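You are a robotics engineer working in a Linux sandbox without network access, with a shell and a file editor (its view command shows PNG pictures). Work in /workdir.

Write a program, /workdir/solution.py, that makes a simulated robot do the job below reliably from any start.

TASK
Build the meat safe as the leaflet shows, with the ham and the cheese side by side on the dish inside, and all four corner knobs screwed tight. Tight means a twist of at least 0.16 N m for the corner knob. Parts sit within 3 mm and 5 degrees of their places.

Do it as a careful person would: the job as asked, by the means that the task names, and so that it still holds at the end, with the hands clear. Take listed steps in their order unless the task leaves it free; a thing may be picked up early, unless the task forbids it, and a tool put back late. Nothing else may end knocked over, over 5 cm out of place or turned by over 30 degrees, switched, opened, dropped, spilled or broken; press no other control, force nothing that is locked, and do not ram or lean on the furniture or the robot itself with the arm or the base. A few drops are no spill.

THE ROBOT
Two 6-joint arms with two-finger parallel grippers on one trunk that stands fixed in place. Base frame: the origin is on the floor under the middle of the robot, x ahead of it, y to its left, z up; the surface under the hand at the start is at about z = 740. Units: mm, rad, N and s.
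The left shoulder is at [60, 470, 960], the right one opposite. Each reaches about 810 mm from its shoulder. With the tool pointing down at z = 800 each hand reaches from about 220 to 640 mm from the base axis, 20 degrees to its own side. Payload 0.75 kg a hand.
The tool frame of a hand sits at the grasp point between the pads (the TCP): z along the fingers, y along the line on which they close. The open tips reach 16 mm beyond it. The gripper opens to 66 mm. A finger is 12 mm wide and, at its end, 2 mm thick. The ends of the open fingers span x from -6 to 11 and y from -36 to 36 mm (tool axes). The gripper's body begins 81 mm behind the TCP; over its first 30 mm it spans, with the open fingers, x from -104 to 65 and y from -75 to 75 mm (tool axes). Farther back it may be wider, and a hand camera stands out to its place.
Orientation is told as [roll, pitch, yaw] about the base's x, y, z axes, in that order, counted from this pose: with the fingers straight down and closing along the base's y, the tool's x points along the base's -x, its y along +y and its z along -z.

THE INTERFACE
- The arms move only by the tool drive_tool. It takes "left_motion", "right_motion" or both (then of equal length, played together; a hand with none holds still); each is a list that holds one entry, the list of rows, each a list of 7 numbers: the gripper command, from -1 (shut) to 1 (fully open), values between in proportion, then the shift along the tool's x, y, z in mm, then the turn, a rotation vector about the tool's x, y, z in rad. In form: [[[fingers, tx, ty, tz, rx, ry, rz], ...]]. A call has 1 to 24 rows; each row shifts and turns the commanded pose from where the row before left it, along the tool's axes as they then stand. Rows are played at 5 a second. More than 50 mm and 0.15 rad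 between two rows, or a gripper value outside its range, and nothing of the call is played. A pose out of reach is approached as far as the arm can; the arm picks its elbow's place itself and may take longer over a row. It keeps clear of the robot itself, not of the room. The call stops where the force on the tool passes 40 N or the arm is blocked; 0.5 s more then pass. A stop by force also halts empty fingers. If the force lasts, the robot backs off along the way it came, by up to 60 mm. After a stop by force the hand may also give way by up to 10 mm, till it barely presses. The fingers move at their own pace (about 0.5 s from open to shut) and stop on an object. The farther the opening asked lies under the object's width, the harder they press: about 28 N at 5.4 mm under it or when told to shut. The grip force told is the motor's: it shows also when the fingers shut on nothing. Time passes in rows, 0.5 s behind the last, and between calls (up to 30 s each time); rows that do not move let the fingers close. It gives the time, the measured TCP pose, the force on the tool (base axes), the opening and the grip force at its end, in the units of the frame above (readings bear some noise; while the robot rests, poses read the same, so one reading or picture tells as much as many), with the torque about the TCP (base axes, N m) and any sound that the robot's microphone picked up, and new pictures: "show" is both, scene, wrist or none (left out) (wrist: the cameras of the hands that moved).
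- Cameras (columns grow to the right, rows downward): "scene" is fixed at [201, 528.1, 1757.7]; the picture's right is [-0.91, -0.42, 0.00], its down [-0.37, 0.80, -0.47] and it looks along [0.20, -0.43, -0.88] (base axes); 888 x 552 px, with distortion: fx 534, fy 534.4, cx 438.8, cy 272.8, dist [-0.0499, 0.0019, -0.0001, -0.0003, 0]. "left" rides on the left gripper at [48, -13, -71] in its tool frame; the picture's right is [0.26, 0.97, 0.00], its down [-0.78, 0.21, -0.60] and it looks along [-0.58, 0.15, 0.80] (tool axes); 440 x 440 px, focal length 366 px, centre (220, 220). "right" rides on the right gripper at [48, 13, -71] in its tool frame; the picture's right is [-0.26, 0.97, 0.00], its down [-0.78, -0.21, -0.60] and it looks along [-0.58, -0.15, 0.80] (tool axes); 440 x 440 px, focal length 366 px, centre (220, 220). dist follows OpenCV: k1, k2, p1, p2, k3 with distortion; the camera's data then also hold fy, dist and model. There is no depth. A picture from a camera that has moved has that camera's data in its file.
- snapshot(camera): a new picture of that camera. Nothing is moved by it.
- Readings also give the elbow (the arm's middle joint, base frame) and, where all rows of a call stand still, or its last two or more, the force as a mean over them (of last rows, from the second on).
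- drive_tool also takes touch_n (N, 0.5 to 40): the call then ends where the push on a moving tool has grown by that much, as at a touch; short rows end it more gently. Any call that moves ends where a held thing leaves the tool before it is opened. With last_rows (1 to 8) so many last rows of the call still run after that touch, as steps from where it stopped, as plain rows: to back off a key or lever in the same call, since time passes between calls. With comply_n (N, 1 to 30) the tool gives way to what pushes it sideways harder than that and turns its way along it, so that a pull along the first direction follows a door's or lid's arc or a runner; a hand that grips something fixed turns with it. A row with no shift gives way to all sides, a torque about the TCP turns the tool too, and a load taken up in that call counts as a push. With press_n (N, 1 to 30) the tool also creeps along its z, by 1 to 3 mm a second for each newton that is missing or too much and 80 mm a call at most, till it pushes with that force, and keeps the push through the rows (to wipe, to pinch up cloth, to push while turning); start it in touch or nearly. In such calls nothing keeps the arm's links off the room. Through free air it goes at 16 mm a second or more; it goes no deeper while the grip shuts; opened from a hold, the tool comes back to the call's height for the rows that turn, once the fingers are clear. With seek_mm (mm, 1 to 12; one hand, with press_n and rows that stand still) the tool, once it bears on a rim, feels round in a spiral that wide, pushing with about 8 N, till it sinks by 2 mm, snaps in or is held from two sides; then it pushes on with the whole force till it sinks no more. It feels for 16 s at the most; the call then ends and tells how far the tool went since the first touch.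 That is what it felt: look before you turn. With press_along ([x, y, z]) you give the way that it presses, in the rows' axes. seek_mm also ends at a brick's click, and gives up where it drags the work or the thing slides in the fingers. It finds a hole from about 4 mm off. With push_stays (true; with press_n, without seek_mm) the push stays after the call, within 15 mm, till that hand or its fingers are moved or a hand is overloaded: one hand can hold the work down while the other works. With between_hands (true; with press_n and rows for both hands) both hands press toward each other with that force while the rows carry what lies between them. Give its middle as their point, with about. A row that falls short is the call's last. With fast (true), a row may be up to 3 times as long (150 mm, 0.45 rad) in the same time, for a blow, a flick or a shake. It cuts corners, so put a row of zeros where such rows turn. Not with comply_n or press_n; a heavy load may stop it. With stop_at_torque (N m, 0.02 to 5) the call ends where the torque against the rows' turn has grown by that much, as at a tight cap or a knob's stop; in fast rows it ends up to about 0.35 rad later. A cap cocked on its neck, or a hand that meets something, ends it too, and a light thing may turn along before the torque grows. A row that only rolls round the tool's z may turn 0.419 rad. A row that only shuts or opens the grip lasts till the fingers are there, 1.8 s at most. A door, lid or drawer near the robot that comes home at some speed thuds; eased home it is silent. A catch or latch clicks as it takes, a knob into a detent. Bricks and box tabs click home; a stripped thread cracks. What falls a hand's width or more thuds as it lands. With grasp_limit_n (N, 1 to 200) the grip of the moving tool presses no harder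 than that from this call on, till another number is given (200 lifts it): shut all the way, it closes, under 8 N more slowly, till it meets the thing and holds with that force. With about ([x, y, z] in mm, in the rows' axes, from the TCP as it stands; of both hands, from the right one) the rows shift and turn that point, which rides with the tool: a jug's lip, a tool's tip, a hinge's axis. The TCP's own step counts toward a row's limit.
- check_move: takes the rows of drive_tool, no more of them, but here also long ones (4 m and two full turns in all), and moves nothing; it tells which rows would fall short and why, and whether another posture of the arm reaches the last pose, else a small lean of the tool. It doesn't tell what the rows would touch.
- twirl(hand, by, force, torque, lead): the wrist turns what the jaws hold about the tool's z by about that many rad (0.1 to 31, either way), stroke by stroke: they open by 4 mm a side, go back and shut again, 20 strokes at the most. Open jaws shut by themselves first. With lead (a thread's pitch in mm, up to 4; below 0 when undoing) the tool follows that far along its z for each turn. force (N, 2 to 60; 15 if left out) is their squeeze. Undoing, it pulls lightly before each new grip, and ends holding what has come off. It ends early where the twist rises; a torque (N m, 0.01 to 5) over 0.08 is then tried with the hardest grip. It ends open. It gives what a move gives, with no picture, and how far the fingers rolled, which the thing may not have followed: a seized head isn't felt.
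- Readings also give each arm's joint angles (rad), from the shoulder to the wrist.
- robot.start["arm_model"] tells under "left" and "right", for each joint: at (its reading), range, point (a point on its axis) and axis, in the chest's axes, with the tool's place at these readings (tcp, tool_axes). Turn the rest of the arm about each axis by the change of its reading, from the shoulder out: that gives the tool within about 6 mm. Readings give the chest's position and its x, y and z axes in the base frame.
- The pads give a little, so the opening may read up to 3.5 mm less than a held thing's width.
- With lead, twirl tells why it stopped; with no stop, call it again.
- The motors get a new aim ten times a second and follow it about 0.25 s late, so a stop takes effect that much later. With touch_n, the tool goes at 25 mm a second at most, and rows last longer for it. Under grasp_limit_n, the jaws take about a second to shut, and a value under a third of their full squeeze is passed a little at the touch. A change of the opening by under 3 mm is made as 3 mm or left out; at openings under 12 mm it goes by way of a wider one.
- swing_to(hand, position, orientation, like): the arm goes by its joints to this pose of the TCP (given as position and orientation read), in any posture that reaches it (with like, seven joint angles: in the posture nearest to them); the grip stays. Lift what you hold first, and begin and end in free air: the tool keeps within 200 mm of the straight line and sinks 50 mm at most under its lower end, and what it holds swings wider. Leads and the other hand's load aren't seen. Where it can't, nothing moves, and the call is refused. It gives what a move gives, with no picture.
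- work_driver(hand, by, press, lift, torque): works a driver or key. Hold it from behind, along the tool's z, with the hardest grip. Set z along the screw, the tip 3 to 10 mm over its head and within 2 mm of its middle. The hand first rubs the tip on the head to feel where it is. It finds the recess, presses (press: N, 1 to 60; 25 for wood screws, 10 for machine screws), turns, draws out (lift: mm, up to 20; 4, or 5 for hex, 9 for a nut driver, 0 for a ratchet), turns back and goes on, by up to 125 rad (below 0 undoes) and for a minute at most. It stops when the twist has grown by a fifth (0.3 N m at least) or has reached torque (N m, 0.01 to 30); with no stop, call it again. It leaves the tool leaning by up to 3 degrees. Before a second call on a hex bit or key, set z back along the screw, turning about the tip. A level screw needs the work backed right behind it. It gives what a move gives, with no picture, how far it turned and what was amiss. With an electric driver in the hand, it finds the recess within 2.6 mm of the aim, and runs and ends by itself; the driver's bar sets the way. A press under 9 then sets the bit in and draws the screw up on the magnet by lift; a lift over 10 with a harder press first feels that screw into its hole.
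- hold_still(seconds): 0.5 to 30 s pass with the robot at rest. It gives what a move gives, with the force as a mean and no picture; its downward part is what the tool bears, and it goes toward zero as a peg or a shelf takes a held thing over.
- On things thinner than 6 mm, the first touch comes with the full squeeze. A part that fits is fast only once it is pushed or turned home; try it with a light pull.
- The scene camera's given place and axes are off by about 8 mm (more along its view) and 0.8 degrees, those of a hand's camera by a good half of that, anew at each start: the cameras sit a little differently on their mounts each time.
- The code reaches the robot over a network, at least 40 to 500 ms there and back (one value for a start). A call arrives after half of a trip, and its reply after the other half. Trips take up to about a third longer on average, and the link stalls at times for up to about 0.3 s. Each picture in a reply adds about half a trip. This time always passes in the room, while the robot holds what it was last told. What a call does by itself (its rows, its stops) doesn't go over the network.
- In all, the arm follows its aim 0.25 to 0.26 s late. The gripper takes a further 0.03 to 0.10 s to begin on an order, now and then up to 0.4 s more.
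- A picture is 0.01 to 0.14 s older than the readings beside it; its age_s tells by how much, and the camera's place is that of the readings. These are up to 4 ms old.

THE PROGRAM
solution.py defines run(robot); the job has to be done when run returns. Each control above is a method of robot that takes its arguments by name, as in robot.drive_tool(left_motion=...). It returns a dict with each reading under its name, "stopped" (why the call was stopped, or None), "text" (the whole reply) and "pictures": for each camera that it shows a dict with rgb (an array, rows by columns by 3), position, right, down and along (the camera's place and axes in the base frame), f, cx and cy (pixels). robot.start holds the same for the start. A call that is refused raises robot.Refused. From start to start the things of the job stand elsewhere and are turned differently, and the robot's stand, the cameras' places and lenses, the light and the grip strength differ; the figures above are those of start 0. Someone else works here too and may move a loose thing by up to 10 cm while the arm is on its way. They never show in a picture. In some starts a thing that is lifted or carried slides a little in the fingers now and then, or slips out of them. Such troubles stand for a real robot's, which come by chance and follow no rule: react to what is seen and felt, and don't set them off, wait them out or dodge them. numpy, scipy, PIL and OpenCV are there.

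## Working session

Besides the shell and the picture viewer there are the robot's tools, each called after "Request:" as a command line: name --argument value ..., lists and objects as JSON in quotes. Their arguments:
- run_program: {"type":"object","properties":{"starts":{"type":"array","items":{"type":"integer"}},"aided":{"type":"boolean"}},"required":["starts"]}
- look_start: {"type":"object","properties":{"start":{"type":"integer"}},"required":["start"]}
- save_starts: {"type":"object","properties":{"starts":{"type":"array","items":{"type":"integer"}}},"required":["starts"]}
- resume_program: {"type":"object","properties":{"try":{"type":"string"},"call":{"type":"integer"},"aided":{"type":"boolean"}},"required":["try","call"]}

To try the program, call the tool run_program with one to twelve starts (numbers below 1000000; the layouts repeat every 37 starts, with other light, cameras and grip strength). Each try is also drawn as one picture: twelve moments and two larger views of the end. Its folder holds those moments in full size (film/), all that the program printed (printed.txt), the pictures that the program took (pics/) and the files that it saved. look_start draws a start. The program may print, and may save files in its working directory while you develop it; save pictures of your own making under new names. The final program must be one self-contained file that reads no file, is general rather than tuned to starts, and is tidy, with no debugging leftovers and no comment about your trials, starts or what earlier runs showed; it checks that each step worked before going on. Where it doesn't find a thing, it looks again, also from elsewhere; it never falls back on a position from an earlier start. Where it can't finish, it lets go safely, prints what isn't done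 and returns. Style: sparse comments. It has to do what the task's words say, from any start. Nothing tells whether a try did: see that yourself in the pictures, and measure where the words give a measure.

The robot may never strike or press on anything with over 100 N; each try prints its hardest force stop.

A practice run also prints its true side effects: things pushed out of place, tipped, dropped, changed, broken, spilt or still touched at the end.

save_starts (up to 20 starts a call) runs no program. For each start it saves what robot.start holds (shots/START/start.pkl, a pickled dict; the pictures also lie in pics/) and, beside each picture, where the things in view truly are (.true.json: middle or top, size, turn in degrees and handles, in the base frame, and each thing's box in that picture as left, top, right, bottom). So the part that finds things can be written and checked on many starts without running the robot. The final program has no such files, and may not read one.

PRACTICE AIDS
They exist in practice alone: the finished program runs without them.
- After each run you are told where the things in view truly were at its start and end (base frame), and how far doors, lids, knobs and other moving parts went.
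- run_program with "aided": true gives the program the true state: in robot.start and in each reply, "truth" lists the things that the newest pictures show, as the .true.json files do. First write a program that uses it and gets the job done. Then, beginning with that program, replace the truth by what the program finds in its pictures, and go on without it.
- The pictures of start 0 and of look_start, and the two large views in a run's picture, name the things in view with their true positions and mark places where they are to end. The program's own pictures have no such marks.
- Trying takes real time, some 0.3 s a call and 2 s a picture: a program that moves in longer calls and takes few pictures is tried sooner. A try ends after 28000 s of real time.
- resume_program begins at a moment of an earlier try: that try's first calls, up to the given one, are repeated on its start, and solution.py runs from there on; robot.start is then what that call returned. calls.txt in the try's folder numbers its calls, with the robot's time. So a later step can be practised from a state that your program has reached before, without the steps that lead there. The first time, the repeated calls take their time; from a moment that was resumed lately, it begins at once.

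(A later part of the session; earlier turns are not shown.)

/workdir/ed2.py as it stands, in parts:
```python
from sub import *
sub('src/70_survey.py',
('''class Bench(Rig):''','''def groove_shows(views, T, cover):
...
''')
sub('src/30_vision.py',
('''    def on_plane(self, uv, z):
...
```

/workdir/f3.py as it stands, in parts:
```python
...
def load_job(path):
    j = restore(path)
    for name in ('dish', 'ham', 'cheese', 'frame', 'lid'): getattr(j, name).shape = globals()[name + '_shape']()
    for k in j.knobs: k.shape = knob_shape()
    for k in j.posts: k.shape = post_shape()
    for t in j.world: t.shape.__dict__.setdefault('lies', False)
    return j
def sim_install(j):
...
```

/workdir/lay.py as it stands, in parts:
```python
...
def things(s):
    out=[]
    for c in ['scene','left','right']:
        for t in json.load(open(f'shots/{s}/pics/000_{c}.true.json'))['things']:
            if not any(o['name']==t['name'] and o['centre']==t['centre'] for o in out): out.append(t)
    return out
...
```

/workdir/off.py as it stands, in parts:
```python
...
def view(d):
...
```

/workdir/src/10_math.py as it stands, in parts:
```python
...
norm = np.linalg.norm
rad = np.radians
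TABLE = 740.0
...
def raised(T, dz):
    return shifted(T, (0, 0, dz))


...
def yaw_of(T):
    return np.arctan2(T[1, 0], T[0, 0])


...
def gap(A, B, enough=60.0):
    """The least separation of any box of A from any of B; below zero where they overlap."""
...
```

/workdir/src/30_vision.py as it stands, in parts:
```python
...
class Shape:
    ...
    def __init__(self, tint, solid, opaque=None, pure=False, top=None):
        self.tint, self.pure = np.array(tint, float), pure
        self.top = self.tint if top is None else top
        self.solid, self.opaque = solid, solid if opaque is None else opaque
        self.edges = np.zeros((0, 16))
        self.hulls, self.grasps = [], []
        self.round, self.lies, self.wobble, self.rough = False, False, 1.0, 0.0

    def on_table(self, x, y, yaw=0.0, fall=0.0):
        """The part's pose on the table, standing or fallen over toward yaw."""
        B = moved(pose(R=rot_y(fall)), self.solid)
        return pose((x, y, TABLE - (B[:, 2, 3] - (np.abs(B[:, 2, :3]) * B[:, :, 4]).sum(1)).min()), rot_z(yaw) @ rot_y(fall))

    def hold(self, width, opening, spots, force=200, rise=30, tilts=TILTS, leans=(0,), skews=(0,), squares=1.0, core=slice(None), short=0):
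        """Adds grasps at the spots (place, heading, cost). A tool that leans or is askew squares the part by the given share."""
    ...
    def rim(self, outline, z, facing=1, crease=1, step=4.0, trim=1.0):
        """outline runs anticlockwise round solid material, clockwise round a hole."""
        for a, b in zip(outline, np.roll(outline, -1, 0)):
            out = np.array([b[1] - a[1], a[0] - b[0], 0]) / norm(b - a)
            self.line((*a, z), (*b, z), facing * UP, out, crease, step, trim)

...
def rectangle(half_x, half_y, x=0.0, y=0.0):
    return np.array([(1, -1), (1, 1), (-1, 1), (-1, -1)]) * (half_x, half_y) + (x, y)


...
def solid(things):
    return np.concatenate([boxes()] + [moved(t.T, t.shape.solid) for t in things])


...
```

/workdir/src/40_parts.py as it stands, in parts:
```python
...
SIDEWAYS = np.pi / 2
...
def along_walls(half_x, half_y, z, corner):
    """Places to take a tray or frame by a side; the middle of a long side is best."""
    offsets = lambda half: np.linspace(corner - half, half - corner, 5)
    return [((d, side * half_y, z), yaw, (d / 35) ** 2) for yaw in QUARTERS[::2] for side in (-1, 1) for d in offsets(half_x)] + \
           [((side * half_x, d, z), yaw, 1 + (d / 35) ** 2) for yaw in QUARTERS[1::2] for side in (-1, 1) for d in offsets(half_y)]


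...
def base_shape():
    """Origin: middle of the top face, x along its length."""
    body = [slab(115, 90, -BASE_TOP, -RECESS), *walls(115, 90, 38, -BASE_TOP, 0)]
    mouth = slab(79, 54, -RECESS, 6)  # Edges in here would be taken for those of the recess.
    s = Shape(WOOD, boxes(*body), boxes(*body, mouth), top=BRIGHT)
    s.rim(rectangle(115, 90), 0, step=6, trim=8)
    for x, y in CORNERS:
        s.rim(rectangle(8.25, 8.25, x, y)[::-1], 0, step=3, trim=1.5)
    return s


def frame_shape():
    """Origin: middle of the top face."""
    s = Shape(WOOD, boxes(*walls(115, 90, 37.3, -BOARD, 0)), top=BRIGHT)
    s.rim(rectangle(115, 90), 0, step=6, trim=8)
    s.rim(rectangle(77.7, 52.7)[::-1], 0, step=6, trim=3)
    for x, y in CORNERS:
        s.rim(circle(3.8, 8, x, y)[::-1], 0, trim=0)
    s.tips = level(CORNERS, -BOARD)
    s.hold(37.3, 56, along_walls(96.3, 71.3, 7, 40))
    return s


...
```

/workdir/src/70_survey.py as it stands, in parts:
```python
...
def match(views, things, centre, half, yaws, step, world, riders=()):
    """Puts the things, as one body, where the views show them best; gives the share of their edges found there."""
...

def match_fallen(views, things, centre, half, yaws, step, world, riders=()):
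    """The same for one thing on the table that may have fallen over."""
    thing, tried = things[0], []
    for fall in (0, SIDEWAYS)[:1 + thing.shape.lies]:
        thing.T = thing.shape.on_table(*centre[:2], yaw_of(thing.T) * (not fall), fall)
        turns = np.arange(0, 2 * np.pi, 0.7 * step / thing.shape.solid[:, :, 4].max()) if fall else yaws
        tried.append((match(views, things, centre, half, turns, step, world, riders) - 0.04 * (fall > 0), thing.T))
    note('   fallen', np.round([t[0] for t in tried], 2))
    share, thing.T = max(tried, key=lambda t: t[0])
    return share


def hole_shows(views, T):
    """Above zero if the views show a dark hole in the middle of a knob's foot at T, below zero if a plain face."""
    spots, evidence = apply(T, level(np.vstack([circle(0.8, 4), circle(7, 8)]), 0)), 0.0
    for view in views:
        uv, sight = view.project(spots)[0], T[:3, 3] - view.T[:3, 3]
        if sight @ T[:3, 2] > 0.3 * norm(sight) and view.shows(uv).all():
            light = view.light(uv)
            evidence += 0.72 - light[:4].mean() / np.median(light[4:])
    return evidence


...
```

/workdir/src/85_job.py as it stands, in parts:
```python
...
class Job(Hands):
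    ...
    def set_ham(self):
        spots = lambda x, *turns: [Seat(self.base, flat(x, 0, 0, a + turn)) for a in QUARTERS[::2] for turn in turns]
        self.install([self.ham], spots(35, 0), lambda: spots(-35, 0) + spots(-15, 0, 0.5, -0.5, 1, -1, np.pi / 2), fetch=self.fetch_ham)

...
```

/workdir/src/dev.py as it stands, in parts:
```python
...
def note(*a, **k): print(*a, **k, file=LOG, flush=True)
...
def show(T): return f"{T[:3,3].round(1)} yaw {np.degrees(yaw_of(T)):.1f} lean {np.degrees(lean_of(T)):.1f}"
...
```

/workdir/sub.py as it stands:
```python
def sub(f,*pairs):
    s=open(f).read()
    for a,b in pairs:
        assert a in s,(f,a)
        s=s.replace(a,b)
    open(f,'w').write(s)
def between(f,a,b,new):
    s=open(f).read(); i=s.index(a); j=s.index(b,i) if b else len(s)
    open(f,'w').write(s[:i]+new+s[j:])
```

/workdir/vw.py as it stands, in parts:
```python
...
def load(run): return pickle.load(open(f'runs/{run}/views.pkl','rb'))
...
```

View /workdir/v/s.png

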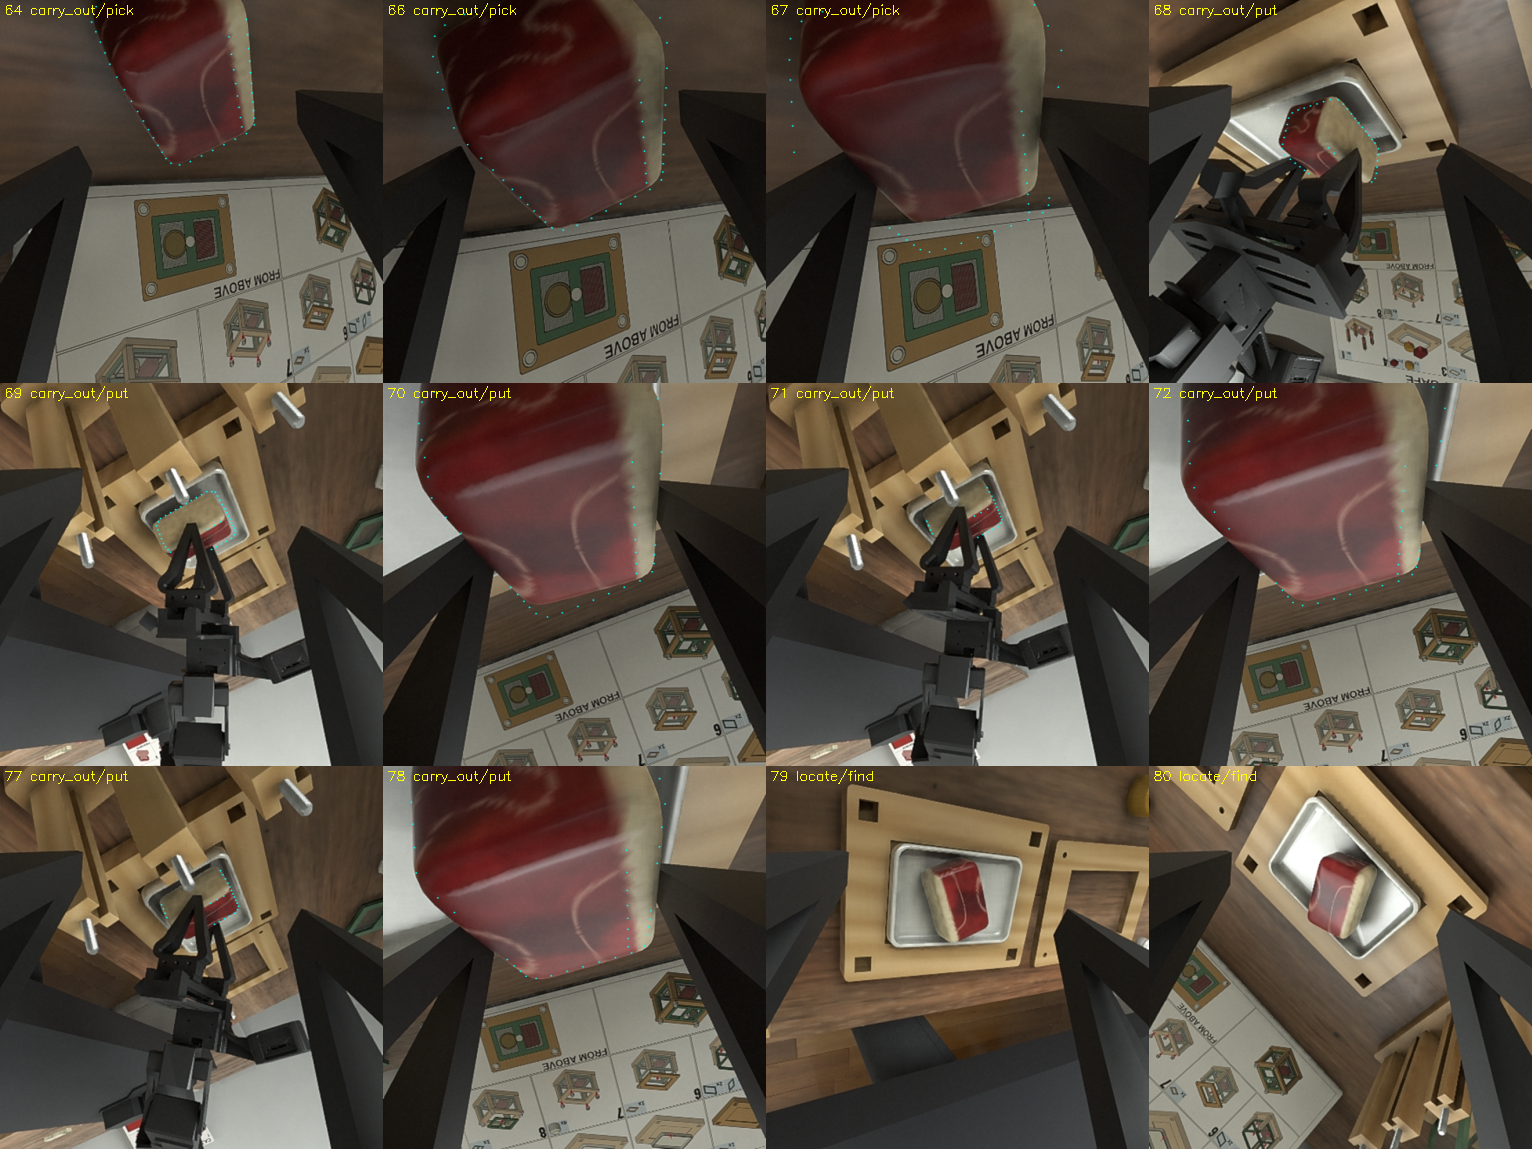

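```bash
cd /workdir; cat > ed4.py <<'EOF'
from sub import *
between('src/70_survey.py','def match_fallen','def hole_shows','''def match_fallen(views, things, centre, half, yaws, step, world, riders=()):
    """The same for one thing that may have fallen, and fallen over, on the table or on a flat part."""
    thing, tried = things[0], []
    yaw, floors = yaw_of(thing.T), [t for t in world if t.shape.flat and t is not thing and norm(t.T[:2, 3] - centre[:2]) < half + 130]
    for floor, fall in itertools.product([None] + floors, (0, SIDEWAYS)[:1 + thing.shape.lies]):
        spot, span = (floor.T[:2, 3], 115) if floor and half > 115 else (centre[:2], half)
        thing.T = raised(thing.shape.on_table(*spot, yaw * (not fall), fall), floor.T[2, 3] - TABLE if floor else 0)
        turns = np.arange(0, 2 * np.pi, 0.7 * step / thing.shape.solid[:, :, 4].max()) if fall else yaws
        share = match(views, things, spot, span, turns, step, world, riders)
        if not floor or gap(solid([thing]), solid([floor])) < 4:
            tried.append((share - 0.04 * (fall > 0) - 0.04 * bool(floor), thing.T))
    note('   fallen', np.round([t[0] for t in tried], 2))
    share, thing.T = max(tried, key=lambda t: t[0])
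    return share


''')
sub('src/30_vision.py',('self.round, self.lies, self.wobble, self.rough = False, False, 1.0, 0.0','self.round, self.lies, self.flat, self.wobble, self.rough = False, False, False, 1.0, 0.0'))
sub('src/40_parts.py',('''        s.rim(rectangle(8.25, 8.25, x, y)[::-1], 0, step=3, trim=1.5)
''','''        s.rim(rectangle(8.25, 8.25, x, y)[::-1], 0, step=3, trim=1.5)
    s.flat = True
'''),('''    s.hold(37.3, 56, along_walls(96.3, 71.3, 7, 40))
''','''    s.hold(37.3, 56, along_walls(96.3, 71.3, 7, 40))
    s.flat = True
'''))
EOF
python3 ed4.py; cat > g10.py <<'EOF'
from f3 import *
r='048_start212'; D=load(r); j=load_job(f'runs/{r}/ck_set_dish.pkl')
for t in j.world: t.shape.flat=t in (j.base,j.frame)
for t,(n,_,T) in zip(j.world,D[79]['things']): t.T=T
j.ham.on=None; t0=time.time()
print(match_fallen([view(D[k]) for k in (79,80)],[j.ham],j.ham.T[:2,3],130,rad(np.arange(-60,61,6)),6,j.world),show(j.ham.T),time.time()-t0)
sim_install(j); j.set_ham()
EOF
python3 g10.py; sed -n '/CHECKPOINT set_knob_1/,$p' runs/048_start223/log.txt | cut -c1-260
```

```text
   fallen [0.28 0.79]
0.7909859154929577 [401.9  66.6 768.6] yaw 112.9 lean 0.0 2.5280814170837402
    l+00 0.4 [401.9  66.6 768.6] yaw 112.9 lean 0.0 -> [401.4  91.6 768.6] yaw 88.6 lean 0.0 final 0.0
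CHECKPOINT set_knob_1 call 1419 cpu 319
PLAN lid right 0.5 tilt 20 [ 0.   0.  28.5]   to [  0.   0. 136.] yaw 0.0 lean 0.0 call 1419
   refind lid [338] share 0.91 of 67 moved [ 0.76 -0.8   0.14 -0.    0.   -0.08]
   refind lid [338, 339] share 0.93 of 58 moved [-0.21 -0.07 -0.09  0.    0.    0.02]
   refind lid [338, 339, 340] share 0.96 of 46 moved [ 0.14 -0.   -0.18  0.    0.    0.04]
   shut 21.2 miss [-2.46  0.94 -0.47 -0.31 -0.2  -0.  ]
   study lid [341] share 1.00 of 16 moved [-0.42 -0.16  0.68  0.18 -1.2   0.1 ]
   study lid [342, 343, 344] share 0.75 of 247 moved [ 0.65  0.48 -1.59 -0.11  0.57  0.24] base 15/24 [-0.36 -1.27 -0.84] post 33/38 [-2.65  1.42 -1.44] post 31/38 [-0.73  2.73 -0.98] post 42/51 [-1.35  0.63 -1.28] post 11/13 [-0.09  0.63 -0.94]
   try 0 15:-1.8(2.2) 12:-1.7(1.9) 11:-1.2(0.6) 2:+2.0(0.9) 2:+3.0(0.8) [-3.6 -7.8 -1.3]
   study lid [345, 346] share 0.80 of 144 moved [ 0.64  0.41  0.6   0.34 -3.04  0.2 ] base 10/12 [ 0.71 -0.45  0.07] post 0/0 [-0.33 -0.8   0.07] post 30/34 [-0.46  0.38 -0.79] post 16/29 [ 0.8  -0.29 -0.34] post 3/5 [0.54 0.66 0.11]
   try 1 15:+0.8(1.9) 12:+0.6(2.2) 11:-0.1(1.4) 10:+0.5(1.2) 10:-4.1(0.5) 2:+2.2(1.4) 2:+3.2(1.6) [3.1 4.5 5.6]
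   study lid [347, 348] share 0.83 of 141 moved [-0.04 -0.39  0.05  1.42 -2.49  1.66] base 9/12 [ 0.36 -0.89  0.17] post 0/0 [-0.6  -0.57  0.17] post 29/35 [-0.2   0.54 -0.05] post 16/29 [ 0.57 -0.74 -0.13] post 9/13 [1.06 0.31 0.33]
   try 2 15:+1.1(1.0) 12:-3.2(0.6) 11:-1.9(0.8) 2:+3.2(0.9) 2:+4.4(0.8) [0.6 1.9 2.8]
   study lid [349, 350] share 0.88 of 145 moved [ 0.45 -0.48 -0.03  0.01 -0.05  0.24] base 8/12 [0.05 0.03 0.14] post 0/0 [ 0.26 -0.22  0.14] post 30/35 [ 0.02 -0.4  -0.28] post 15/28 [ 0.23  0.31 -0.84] post 7/9 [ 0.21 -0.08  0.18]
   try 3 15:+2.4(0.9) 12:-0.7(0.9) 11:-0.1(1.4) 10:+0.8(0.3) 2:+3.3(1.6) 2:+4.0(1.9) [4.7 8.6 3.2]
   study lid [351, 352, 353] share 0.82 of 237 moved [ 0.19 -0.55 -0.21 -0.27 -0.43  0.66] base 5/14 [-0.75  2.06  0.42] post 59/63 [ 2.63  0.11 -1.25] post 0/0 [ 1.33 -2.74  0.42] post 18/21 [-0.11  1.14 -0.07] post 41/45 [-1.38 -1.27 -1.09]
   try 4 15:-2.7(1.7) 12:-2.9(0.4) 11:-1.9(0.9) 10:-0.9(0.5) 2:+2.3(0.6) 2:+3.2(0.8) [1.9 5.3 1.1]
   study lid [354, 355] share 0.82 of 125 moved [ 0.14  0.06  0.02 -0.25 -0.69  0.24] base 0/5 [ 0.52 -0.33  0.03] post 23/24 [-0.26 -0.54  0.39] post 0/0 [-0.49  0.27  0.03] post 0/0 [ 0.57 -0.36  0.03] post 0/0 [0.36 0.5  0.03]
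   try 5 TROUBLE the right arm cannot reach [364.  61. 953.]
PLAN lid right 3.5 tilt 13 [ 3.78 -0.84 29.81]   to [ 633.5 -331.3  746. ] yaw 14.3 lean 0.0 call 1498
   study lid [356, 357, 358] share 0.89 of 256 moved [-1.38  0.86  0.81  0.87 -0.11 -0.2 ]
   try 0 9:+2.5(2.3) 6:+0.7(1.7) 5:+0.2(0.5) 0:-0.6(1.1) [-2.1  0.   1.2]
   study lid [359, 360] share 0.77 of 138 moved [-0.06  0.08 -0.1  -0.29 -0.06 -0.11]
   sits? across 1.1 up -0.5 turn 0.2
   study lid [361, 362] share 0.86 of 173 moved [-0.01  0.06  0.27 -0.44 -0.07 -0.16]
   sits? across 1.2 up 0.2 turn 0.7
PLAN lid right 0.5 tilt 20 [ 0.   0.  28.5]   to [  0.   0. 136.] yaw 0.0 lean 0.0 call 1518
   refind lid [363] share 0.88 of 68 moved [-0.06 -0.38 -0.35 -0.    0.   -0.01]
   refind lid [363, 364] share 0.86 of 58 moved [-0.09  0.07 -0.05 -0.    0.   -0.01]
   refind lid [363, 364, 365] share 0.92 of 48 moved [ 0.03  0.03 -0.04  0.   -0.    0.02]
   shut 21.2 miss [-0.56  0.18 -0.02 -0.18 -0.02  0.2 ]
   study lid [366] share 1.00 of 22 moved [-0.11 -0.84 -0.4  -0.55  0.5   0.31]
   study lid [367, 368, 369] share 0.81 of 267 moved [ 0.08  0.45 -0.67  0.37 -0.15 -0.1 ] base 11/43 [-0.84 -0.    0.04] post 68/79 [-0.01  0.72 -0.28] post 40/42 [ 1.21 -0.11 -0.47] post 12/12 [-0.81 -0.48 -0.37] post 65/83 [-0.13 -0.74 -0.31]
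   try 0 15:-1.5(2.0) 12:-3.7(2.2) 11:-1.1(1.3) 10:+0.5(0.9) 2:+0.6(1.5) -2:+1.7(1.3) [0.6 0.6 3.6]
   study lid [370, 371] share 0.93 of 88 moved [ 0.92 -0.96 -0.83 -0.38 -0.11 -0.32] base 3/5 [ 0.5  -0.87 -0.4 ] post 0/0 [-1.55 -0.04 -0.4 ] post 32/34 [-1.18  1.39 -0.63] post 11/12 [0.04 0.34 0.24] post 0/0 [ 0.16  1.01 -0.4 ]
   study lid [370, 371] share 0.93 of 88 moved [ 1.13 -0.17 -1.34 -0.42  0.11 -0.28] base 3/5 [ 0.58 -0.44  0.08] post 0/0 [-0.27 -0.7   0.08] post 33/35 [-0.44  0.27 -0.32] post 9/9 [ 0.71 -0.36  0.32] post 0/0 [0.56 0.5  0.08]
   sits? across 0.2 up -0.4 turn 0.4
   study lid [372, 373] share 0.88 of 148 moved [ 0.1  -0.2  -0.96 -0.25 -0.12  0.04] base 4/5 [-0.3   0.23  0.08] post 0/0 [0.37 0.21 0.08] post 33/35 [ 0.42 -0.38 -0.04] post 14/26 [-0.21  0.35 -0.18] post 0/0 [-0.07 -0.41  0.08]
   study lid [372, 373] share 0.91 of 150 moved [ 0.4  -0.2  -0.19 -0.18 -0.05  0.01] base 4/5 [ 0.12 -0.24  0.05] post 0/0 [-0.16 -0.19  0.05] post 33/35 [-0.02  0.19 -0.05] post 11/11 [ 0.19 -0.27  0.11] post 0/0 [0.32 0.08 0.05]
   sits? across 0.4 up -0.7 turn 0.3
CHECKPOINT set_lid call 1555 cpu 369
```

```bash
cd /workdir && ls && wc -l src/*.py && cat final.py && cat mk.sh
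```

```text
a1.py
a2.py
a3.py
a4.py
b1.py
b2.py
b3.py
b4.py
b5.py
b6.py
c1.py
c2.py
cal1.pkl
cal1.py
cal2.py
cal3.py
cal4.py
d1.py
d2.py
d3.py
d4.py
d5.py
e1.py
e10.py
e11.py
e12.py
e13.py
e14.py
e15.py
e16.py
e17.py
e2.py
e3.py
e4.py
e5.py
e6.py
e7.py
e8.py
e9.py
ed1.py
ed2.py
ed3.py
ed4.py
ev.py
exp1.py
exp10.py
exp11.py
exp12.py
exp13.py
exp14.py
exp15.py
exp15a.py
exp16.py
exp17.py
exp18.py
exp19.py
exp2.py
exp20.py
exp3.py
exp4.py
exp5.py
exp6.py
exp7.py
exp8.py
exp9.py
f1.py
f2.py
f3.py
f4.py
f5.py
final.py
fr1.py
g1.py
g10.py
g2.py
g3.py
g4.py
g5.py
g6.py
g7.py
g8.py
g9.py
kin0.py
lay.py
lib0.py
m1.py
m2.py
m3.py
m4.py
m5.py
mk.sh
montage.py
o1.txt
o2.txt
off.py
pics
pl1.py
plot.py
runs
s1.py
s2.py
shots
solution.py
src
src_bak1
src_bak2
src_bak3
src_bak4
src_bak5
src_bak6
src_bak7
src_bak8
st.py
start0
sub.py
t1.py
t2.py
t3.py
t4.py
t5.py
v
vw.py
   134 src/10_math.py
   200 src/20_arm.py
   325 src/30_vision.py
   205 src/40_parts.py
    59 src/50_calib.py
   145 src/60_rig.py
   215 src/70_survey.py
   189 src/75_plan.py
   429 src/80_handle.py
   175 src/85_job.py
    19 src/90_run.py
    79 src/dev.py
  2174 total
# builds the final solution.py (no dev code)
import glob, re, ast
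s=''.join(open(f).read() for f in sorted(glob.glob('src/[1-9]*.py')))
out=[l for l in s.split('\n') if not re.match(r'\s*(note\(|self\.misses = |n = len\(twists\))', l)]
s='\n'.join(out)
ast.parse(s)
for w in ('note(','CALLS','LAST','deg(','show(','.index for'): assert w not in s,w
open('solution.py','w').write(s)
print(len(out),'lines; longest',max(map(len,out)))
#!/bin/bash
cd /workdir; cat src/[1-9]*.py src/dev.py $1 > solution.py; python3 -c "import ast;ast.parse(open('solution.py').read())"
```

```bash
cd /workdir && cat src/85_job.py src/90_run.py
```

```text
# ---------------------------------------------------------------- the job

CORNER_NAMES = ("near left", "near right", "far right", "far left")
SIDE_NAMES = ("left", "near", "right", "far")
Arc = collections.namedtuple("Arc", "gain arm tilt first ahead last")


def on_knob(foot, heading, tilt):
    """The tool's pose with its pads on a knob."""
    return hand(foot + (KNOB_GRIP + tilt) * UP, heading, tilt) @ pose((0, 0, -7))


class Job(Hands):
    """The leaflet's steps. Places are given in the base's axes: x to the robot's left, y toward the robot."""

    def __init__(self, robot):
        super().__init__(robot)
        self.corners, self.sides, self.capped = {}, {}, {}

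    def set_dish(self):
        self.install([self.dish], [Seat(self.base, flat(0, 0, -RECESS, a), RECESS) for a in QUARTERS[::2]])

    def set_ham(self):
        spots = lambda x, *turns: [Seat(self.base, flat(x, 0, 0, a + turn)) for a in QUARTERS[::2] for turn in turns]
        self.install([self.ham], spots(35, 0), lambda: spots(-35, 0) + spots(-15, 0, 0.5, -0.5, 1, -1, np.pi / 2), fetch=self.fetch_ham)

    def fetch_ham(self, ham):
        """Gets a cheese that lies near out of the way, into the top frame's opening; else sweeps the ham in."""
        if norm((self.cheese.T - ham.T)[:2, 3]) < 250 and norm((self.cheese.T - self.frame.T)[:2, 3]) > 30:
            self.install([self.cheese], [Seat(None, self.frame.T @ flat(0, 0, -BOARD, a)) for a in ALL_ROUND], fetch=self.sweep_in)
        else:
            self.sweep_in(ham)

    def set_cheese(self):
        self.install([self.cheese], [Seat(self.base, flat(-35.5, 0, 0, a)) for a in ALL_ROUND], fetch=self.sweep_in)

    def set_post(self, corner):
        def stopovers():
            holes = [(self.base, flat(x, y, 0)) for x, y in CORNERS] + [(self.post_rack, flat(x, 0, RACK_TOP)) for x in POST_ROW]
            return [Seat(support, T @ flat(0, 0, 0, a), TENON) for support, T in holes for a in QUARTERS
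                    if min(norm((support.T @ T - post.T)[:2, 3]) for post in self.posts) > 20]

        loose = [post for post in self.posts if post not in self.corners.values()]
        seat = Seat(self.base, flat(*CORNERS[corner], 0, np.pi + QUARTERS[corner]), TENON)
        self.corners[corner] = self.install(loose, [seat], stopovers)

    def set_panel(self, side):
        middle, guides = (CORNERS[side] + CORNERS[side - 1]) / 2, [self.corners[side], self.corners[(side - 1) % 4]]
        loose = [panel for panel in self.panels[side % 2::2] if panel not in self.sides.values()]
        seats = [Seat(self.base, flat(*middle, 0, QUARTERS[side] + a), POST_HEIGHT, guides) for a in QUARTERS[1::2]]
        self.sides[side] = self.install(loose, seats, handover=True)

    def set_frame(self):
        self.install([self.frame], [Seat(self.base, flat(0, 0, POST_HEIGHT + BOARD, a), STUD, self.posts) for a in QUARTERS[::2]])

    def arc(self, knob):
        """The arm, tilt and span of headings with which the knob is turned in the fewest strokes."""
        foot, obstacles, options = knob.T[:3, 3], self.scenery(knob), []
        for arm, tilt in itertools.product(self.arms, np.arange(7) * 0.15):
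            def workable(heading):
                low, high = (arm.joints(raised(on_knob(foot, heading, tilt), z), 0.1) for z in (-THREAD, 3))
                return low is not None and high is not None and gap(arm.body(low)[:6], obstacles, 5) >= 5

            ahead = arm.heading(foot)
            ends = [list(itertools.takewhile(workable, ahead + side * np.arange(0, 2.85, 0.1))) for side in (1, -1)]
            if all(ends) and arm.joints(behind(on_knob(foot, ahead, tilt), 30), 0.03) is not None:
                gain = (ends[0][-1] - ends[1][-1]) * (1 - 0.6 * tilt) - norm(foot - arm.shoulder) / 1000
                options.append(Arc(gain, arm, tilt, ends[0][-1], ahead, ends[1][-1]))
        if not options:
            raise Failed("a corner knob is out of reach")
        return max(options, key=lambda arc: arc.gain)

    def orbit(self, arc, foot, heading, free=True):
        """Swings the tool round the upright axis through foot."""
        arm = arc.arm
        start = arc.ahead + wrap(yaw_of(arm.tool() @ flat(0, 0, 0, np.pi / 2)) - np.pi / 2 - arc.ahead)
        if arc.tilt:
            headings = np.linspace(start, heading, int(abs(heading - start) / 0.135) + 2)[1:]
            arm.follow([self.reach(arm, on_knob(foot, h, arc.tilt)) for h in headings], free=free)
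        else:
            arm.roll(start - heading)

    def stroke(self, arc, knob, twists, turn):
        """Grips the knob and turns it by what turn() says, as far as the arc goes; notes the twists felt."""
        arm, heading = arc.arm, arc.first
        grasp = lambda: on_knob(knob.T[:3, 3], heading, arc.tilt)
        self.orbit(arc, knob.T[:3, 3], heading)
        fit([self.look(arm)], [resting([knob], 1.5, 0, height=0.05)], self.world, FINE)
        for _ in range(3):
            if norm((arm.tool() - grasp())[:3, 3]) > 1.7:
                self.creep(arm, grasp())
        arm.jaws(0, rest=4)
        if abs(arm.width - knob.shape.width + 1) > 3:
            raise Again("a corner knob was not between the fingers")
        miss = (arm.tool() - grasp())[:3, 3]
        foot = knob.T[:3, 3] + (miss[2] - PITCH) * UP
        if not arc.tilt:
            arm.follow([self.reach(arm, raised(arm.tool(), -PITCH))], free=False)
        n = len(twists)
        while turn() and heading - turn() > arc.last - 0.01 and norm((arm.tool() - grasp())[:2, 3] - miss[:2]) < 3.5:
            heading -= turn()
            self.orbit(arc, foot, heading, free=False)
            twists.append(arm.twist)
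        note('   stroke', np.round(twists[n:], 2), 'miss', miss, 'drift', (arm.tool() - grasp())[:3, 3] - miss, 'grip', LAST['reply'][arm.side + '_gripper_force'])
        knob.T = raised(knob.T, -min(PITCH * (arc.first - heading) / 2 / np.pi, self.knob_gap(knob)))
        arm.jaws(knob.shape.opening)

    def screw_down(self, arc, knob):
        """Spins the knob nearly down, then feels it home; gives the twist that it bears."""
        def gently():
            firm = np.array(twists) > 0.15
            return 0 if firm.sum() > 5 or np.sum(np.array(twists) > 0.28) > 1 else 0.1 if firm[-2:].any() else 0.3

        spin, twists = 2 * np.pi * (self.knob_gap(knob) / PITCH - 0.6), []
        count = int(np.ceil(spin / (arc.first - arc.last)))
        for k in range(count):
            self.stroke(arc, knob, twists, lambda: spin / count * (len(twists) <= k))
            if max(twists, default=0) > 0.2:
                break
        for _ in range(10):
            if gently():
                self.stroke(arc, knob, twists, gently)
        return np.mean(sorted(twists)[-2:]) - np.median([0.06] + [twist for twist in twists if twist < 0.13])

    def knob_gap(self, knob):
        return apply(inv(self.frame.T), knob.T[:3, 3])[2]

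    def tighten(self, knob, seat):
        knob.T = raised(knob.T, THREAD - self.knob_gap(knob))
        for _ in range(5):
            arc = self.arc(knob)
            arm, twist, start = arc.arm, 0.0, on_knob(knob.T[:3, 3], arc.ahead, arc.tilt)
            note('SWEEP', arm.side, round(arc.tilt, 2), round(arc.first - arc.last, 1), 'call', CALLS[0])
            try:
                self.park(self.other(arm))
                arm.opening = knob.shape.opening
                self.go(arm, behind(start, 30))
                fit([self.look(arm)], [resting([knob], 2, 0, height=0.05)], self.world, WIDE)
                arm.move(behind(on_knob(knob.T[:3, 3], arc.ahead, arc.tilt), 3), step=6)
                twist = self.screw_down(arc, knob)
                self.orbit(arc, knob.T[:3, 3], arc.ahead)
                arm.move(behind(arm.tool(), 30), step=6)
            except Again as trouble:
                note('TROUBLE', trouble)
                arm.jaws(knob.shape.opening, rest=4)
                self.withdraw(arm)
            views = [self.look(arm)] + self.observe([self.other(arm)], surface([knob]), 230, 0.5)
            if self.study(views, knob, (1, 1, 2, 0.003, 0.003, 0), knob.T, [(0, 0, z, 0, 0, 0) for z in (0, 3, -3, 6)], seat) < 0.4:
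                return False
            note('   twist', round(twist, 3), 'gap', round(self.knob_gap(knob), 2))
            if twist > TIGHT + 0.02 and self.knob_gap(knob) < 1.8:
                return True
        raise Failed("a corner knob does not get tight")

    def set_knob(self, corner):
        def stopovers():
            ledge = [flat(x, y, POST_HEIGHT + BOARD) for x, y in ((-96, 0), (-35, 71), (35, 71), (-35, -71))]
            return [Seat(self.base, T @ flat(0, 0, 0, a)) for T in ledge for a in QUARTERS]

        loose = [knob for knob in self.knobs if knob not in self.capped.values()]
        place = flat(*CORNERS[corner], POST_HEIGHT + BOARD + THREAD)
        seats = [Seat(self.base, place @ flat(0, 0, 0, a), STUD - BOARD - THREAD, [self.corners[corner]]) for a in ALL_ROUND]
        for _ in range(2):
            knob = self.install(loose, seats, stopovers)
            if self.tighten(knob, seats[0]):
                self.capped[corner] = knob
                return
            knob.on, loose = None, [knob]
            self.locate(knob)
        raise Failed("a corner knob is not on its stud")

    def set_lid(self):
        self.install([self.lid], [Seat(self.base, flat(0, 0, POST_HEIGHT + BOARD, a), 6.0, self.posts) for a in QUARTERS[::2]])


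def run(robot):
    job = Job(robot)
    steps = [("finding the parts", job.survey), ("the dish", job.set_dish), ("the ham", job.set_ham), ("the cheese", job.set_cheese),
             *((f"the {CORNER_NAMES[k]} post", partial(job.set_post, k)) for k in (2, 3, 1, 0)),
             *((f"the {SIDE_NAMES[k]} panel", partial(job.set_panel, k)) for k in (3, 2, 0, 1)),
             ("the top frame", job.set_frame),
             *((f"the {CORNER_NAMES[k]} knob", partial(job.set_knob, k)) for k in (3, 2, 0, 1)),
             ("the lid", job.set_lid)]
    try:
        while steps:
            steps[0][1]()
            steps.pop(0)
        print("The meat safe is built.")
    except Failed as failure:
        print(f"Stopped because {failure}. Not done: {', '.join(name for name, _ in steps)}.")
    finally:
        job.clear()
```

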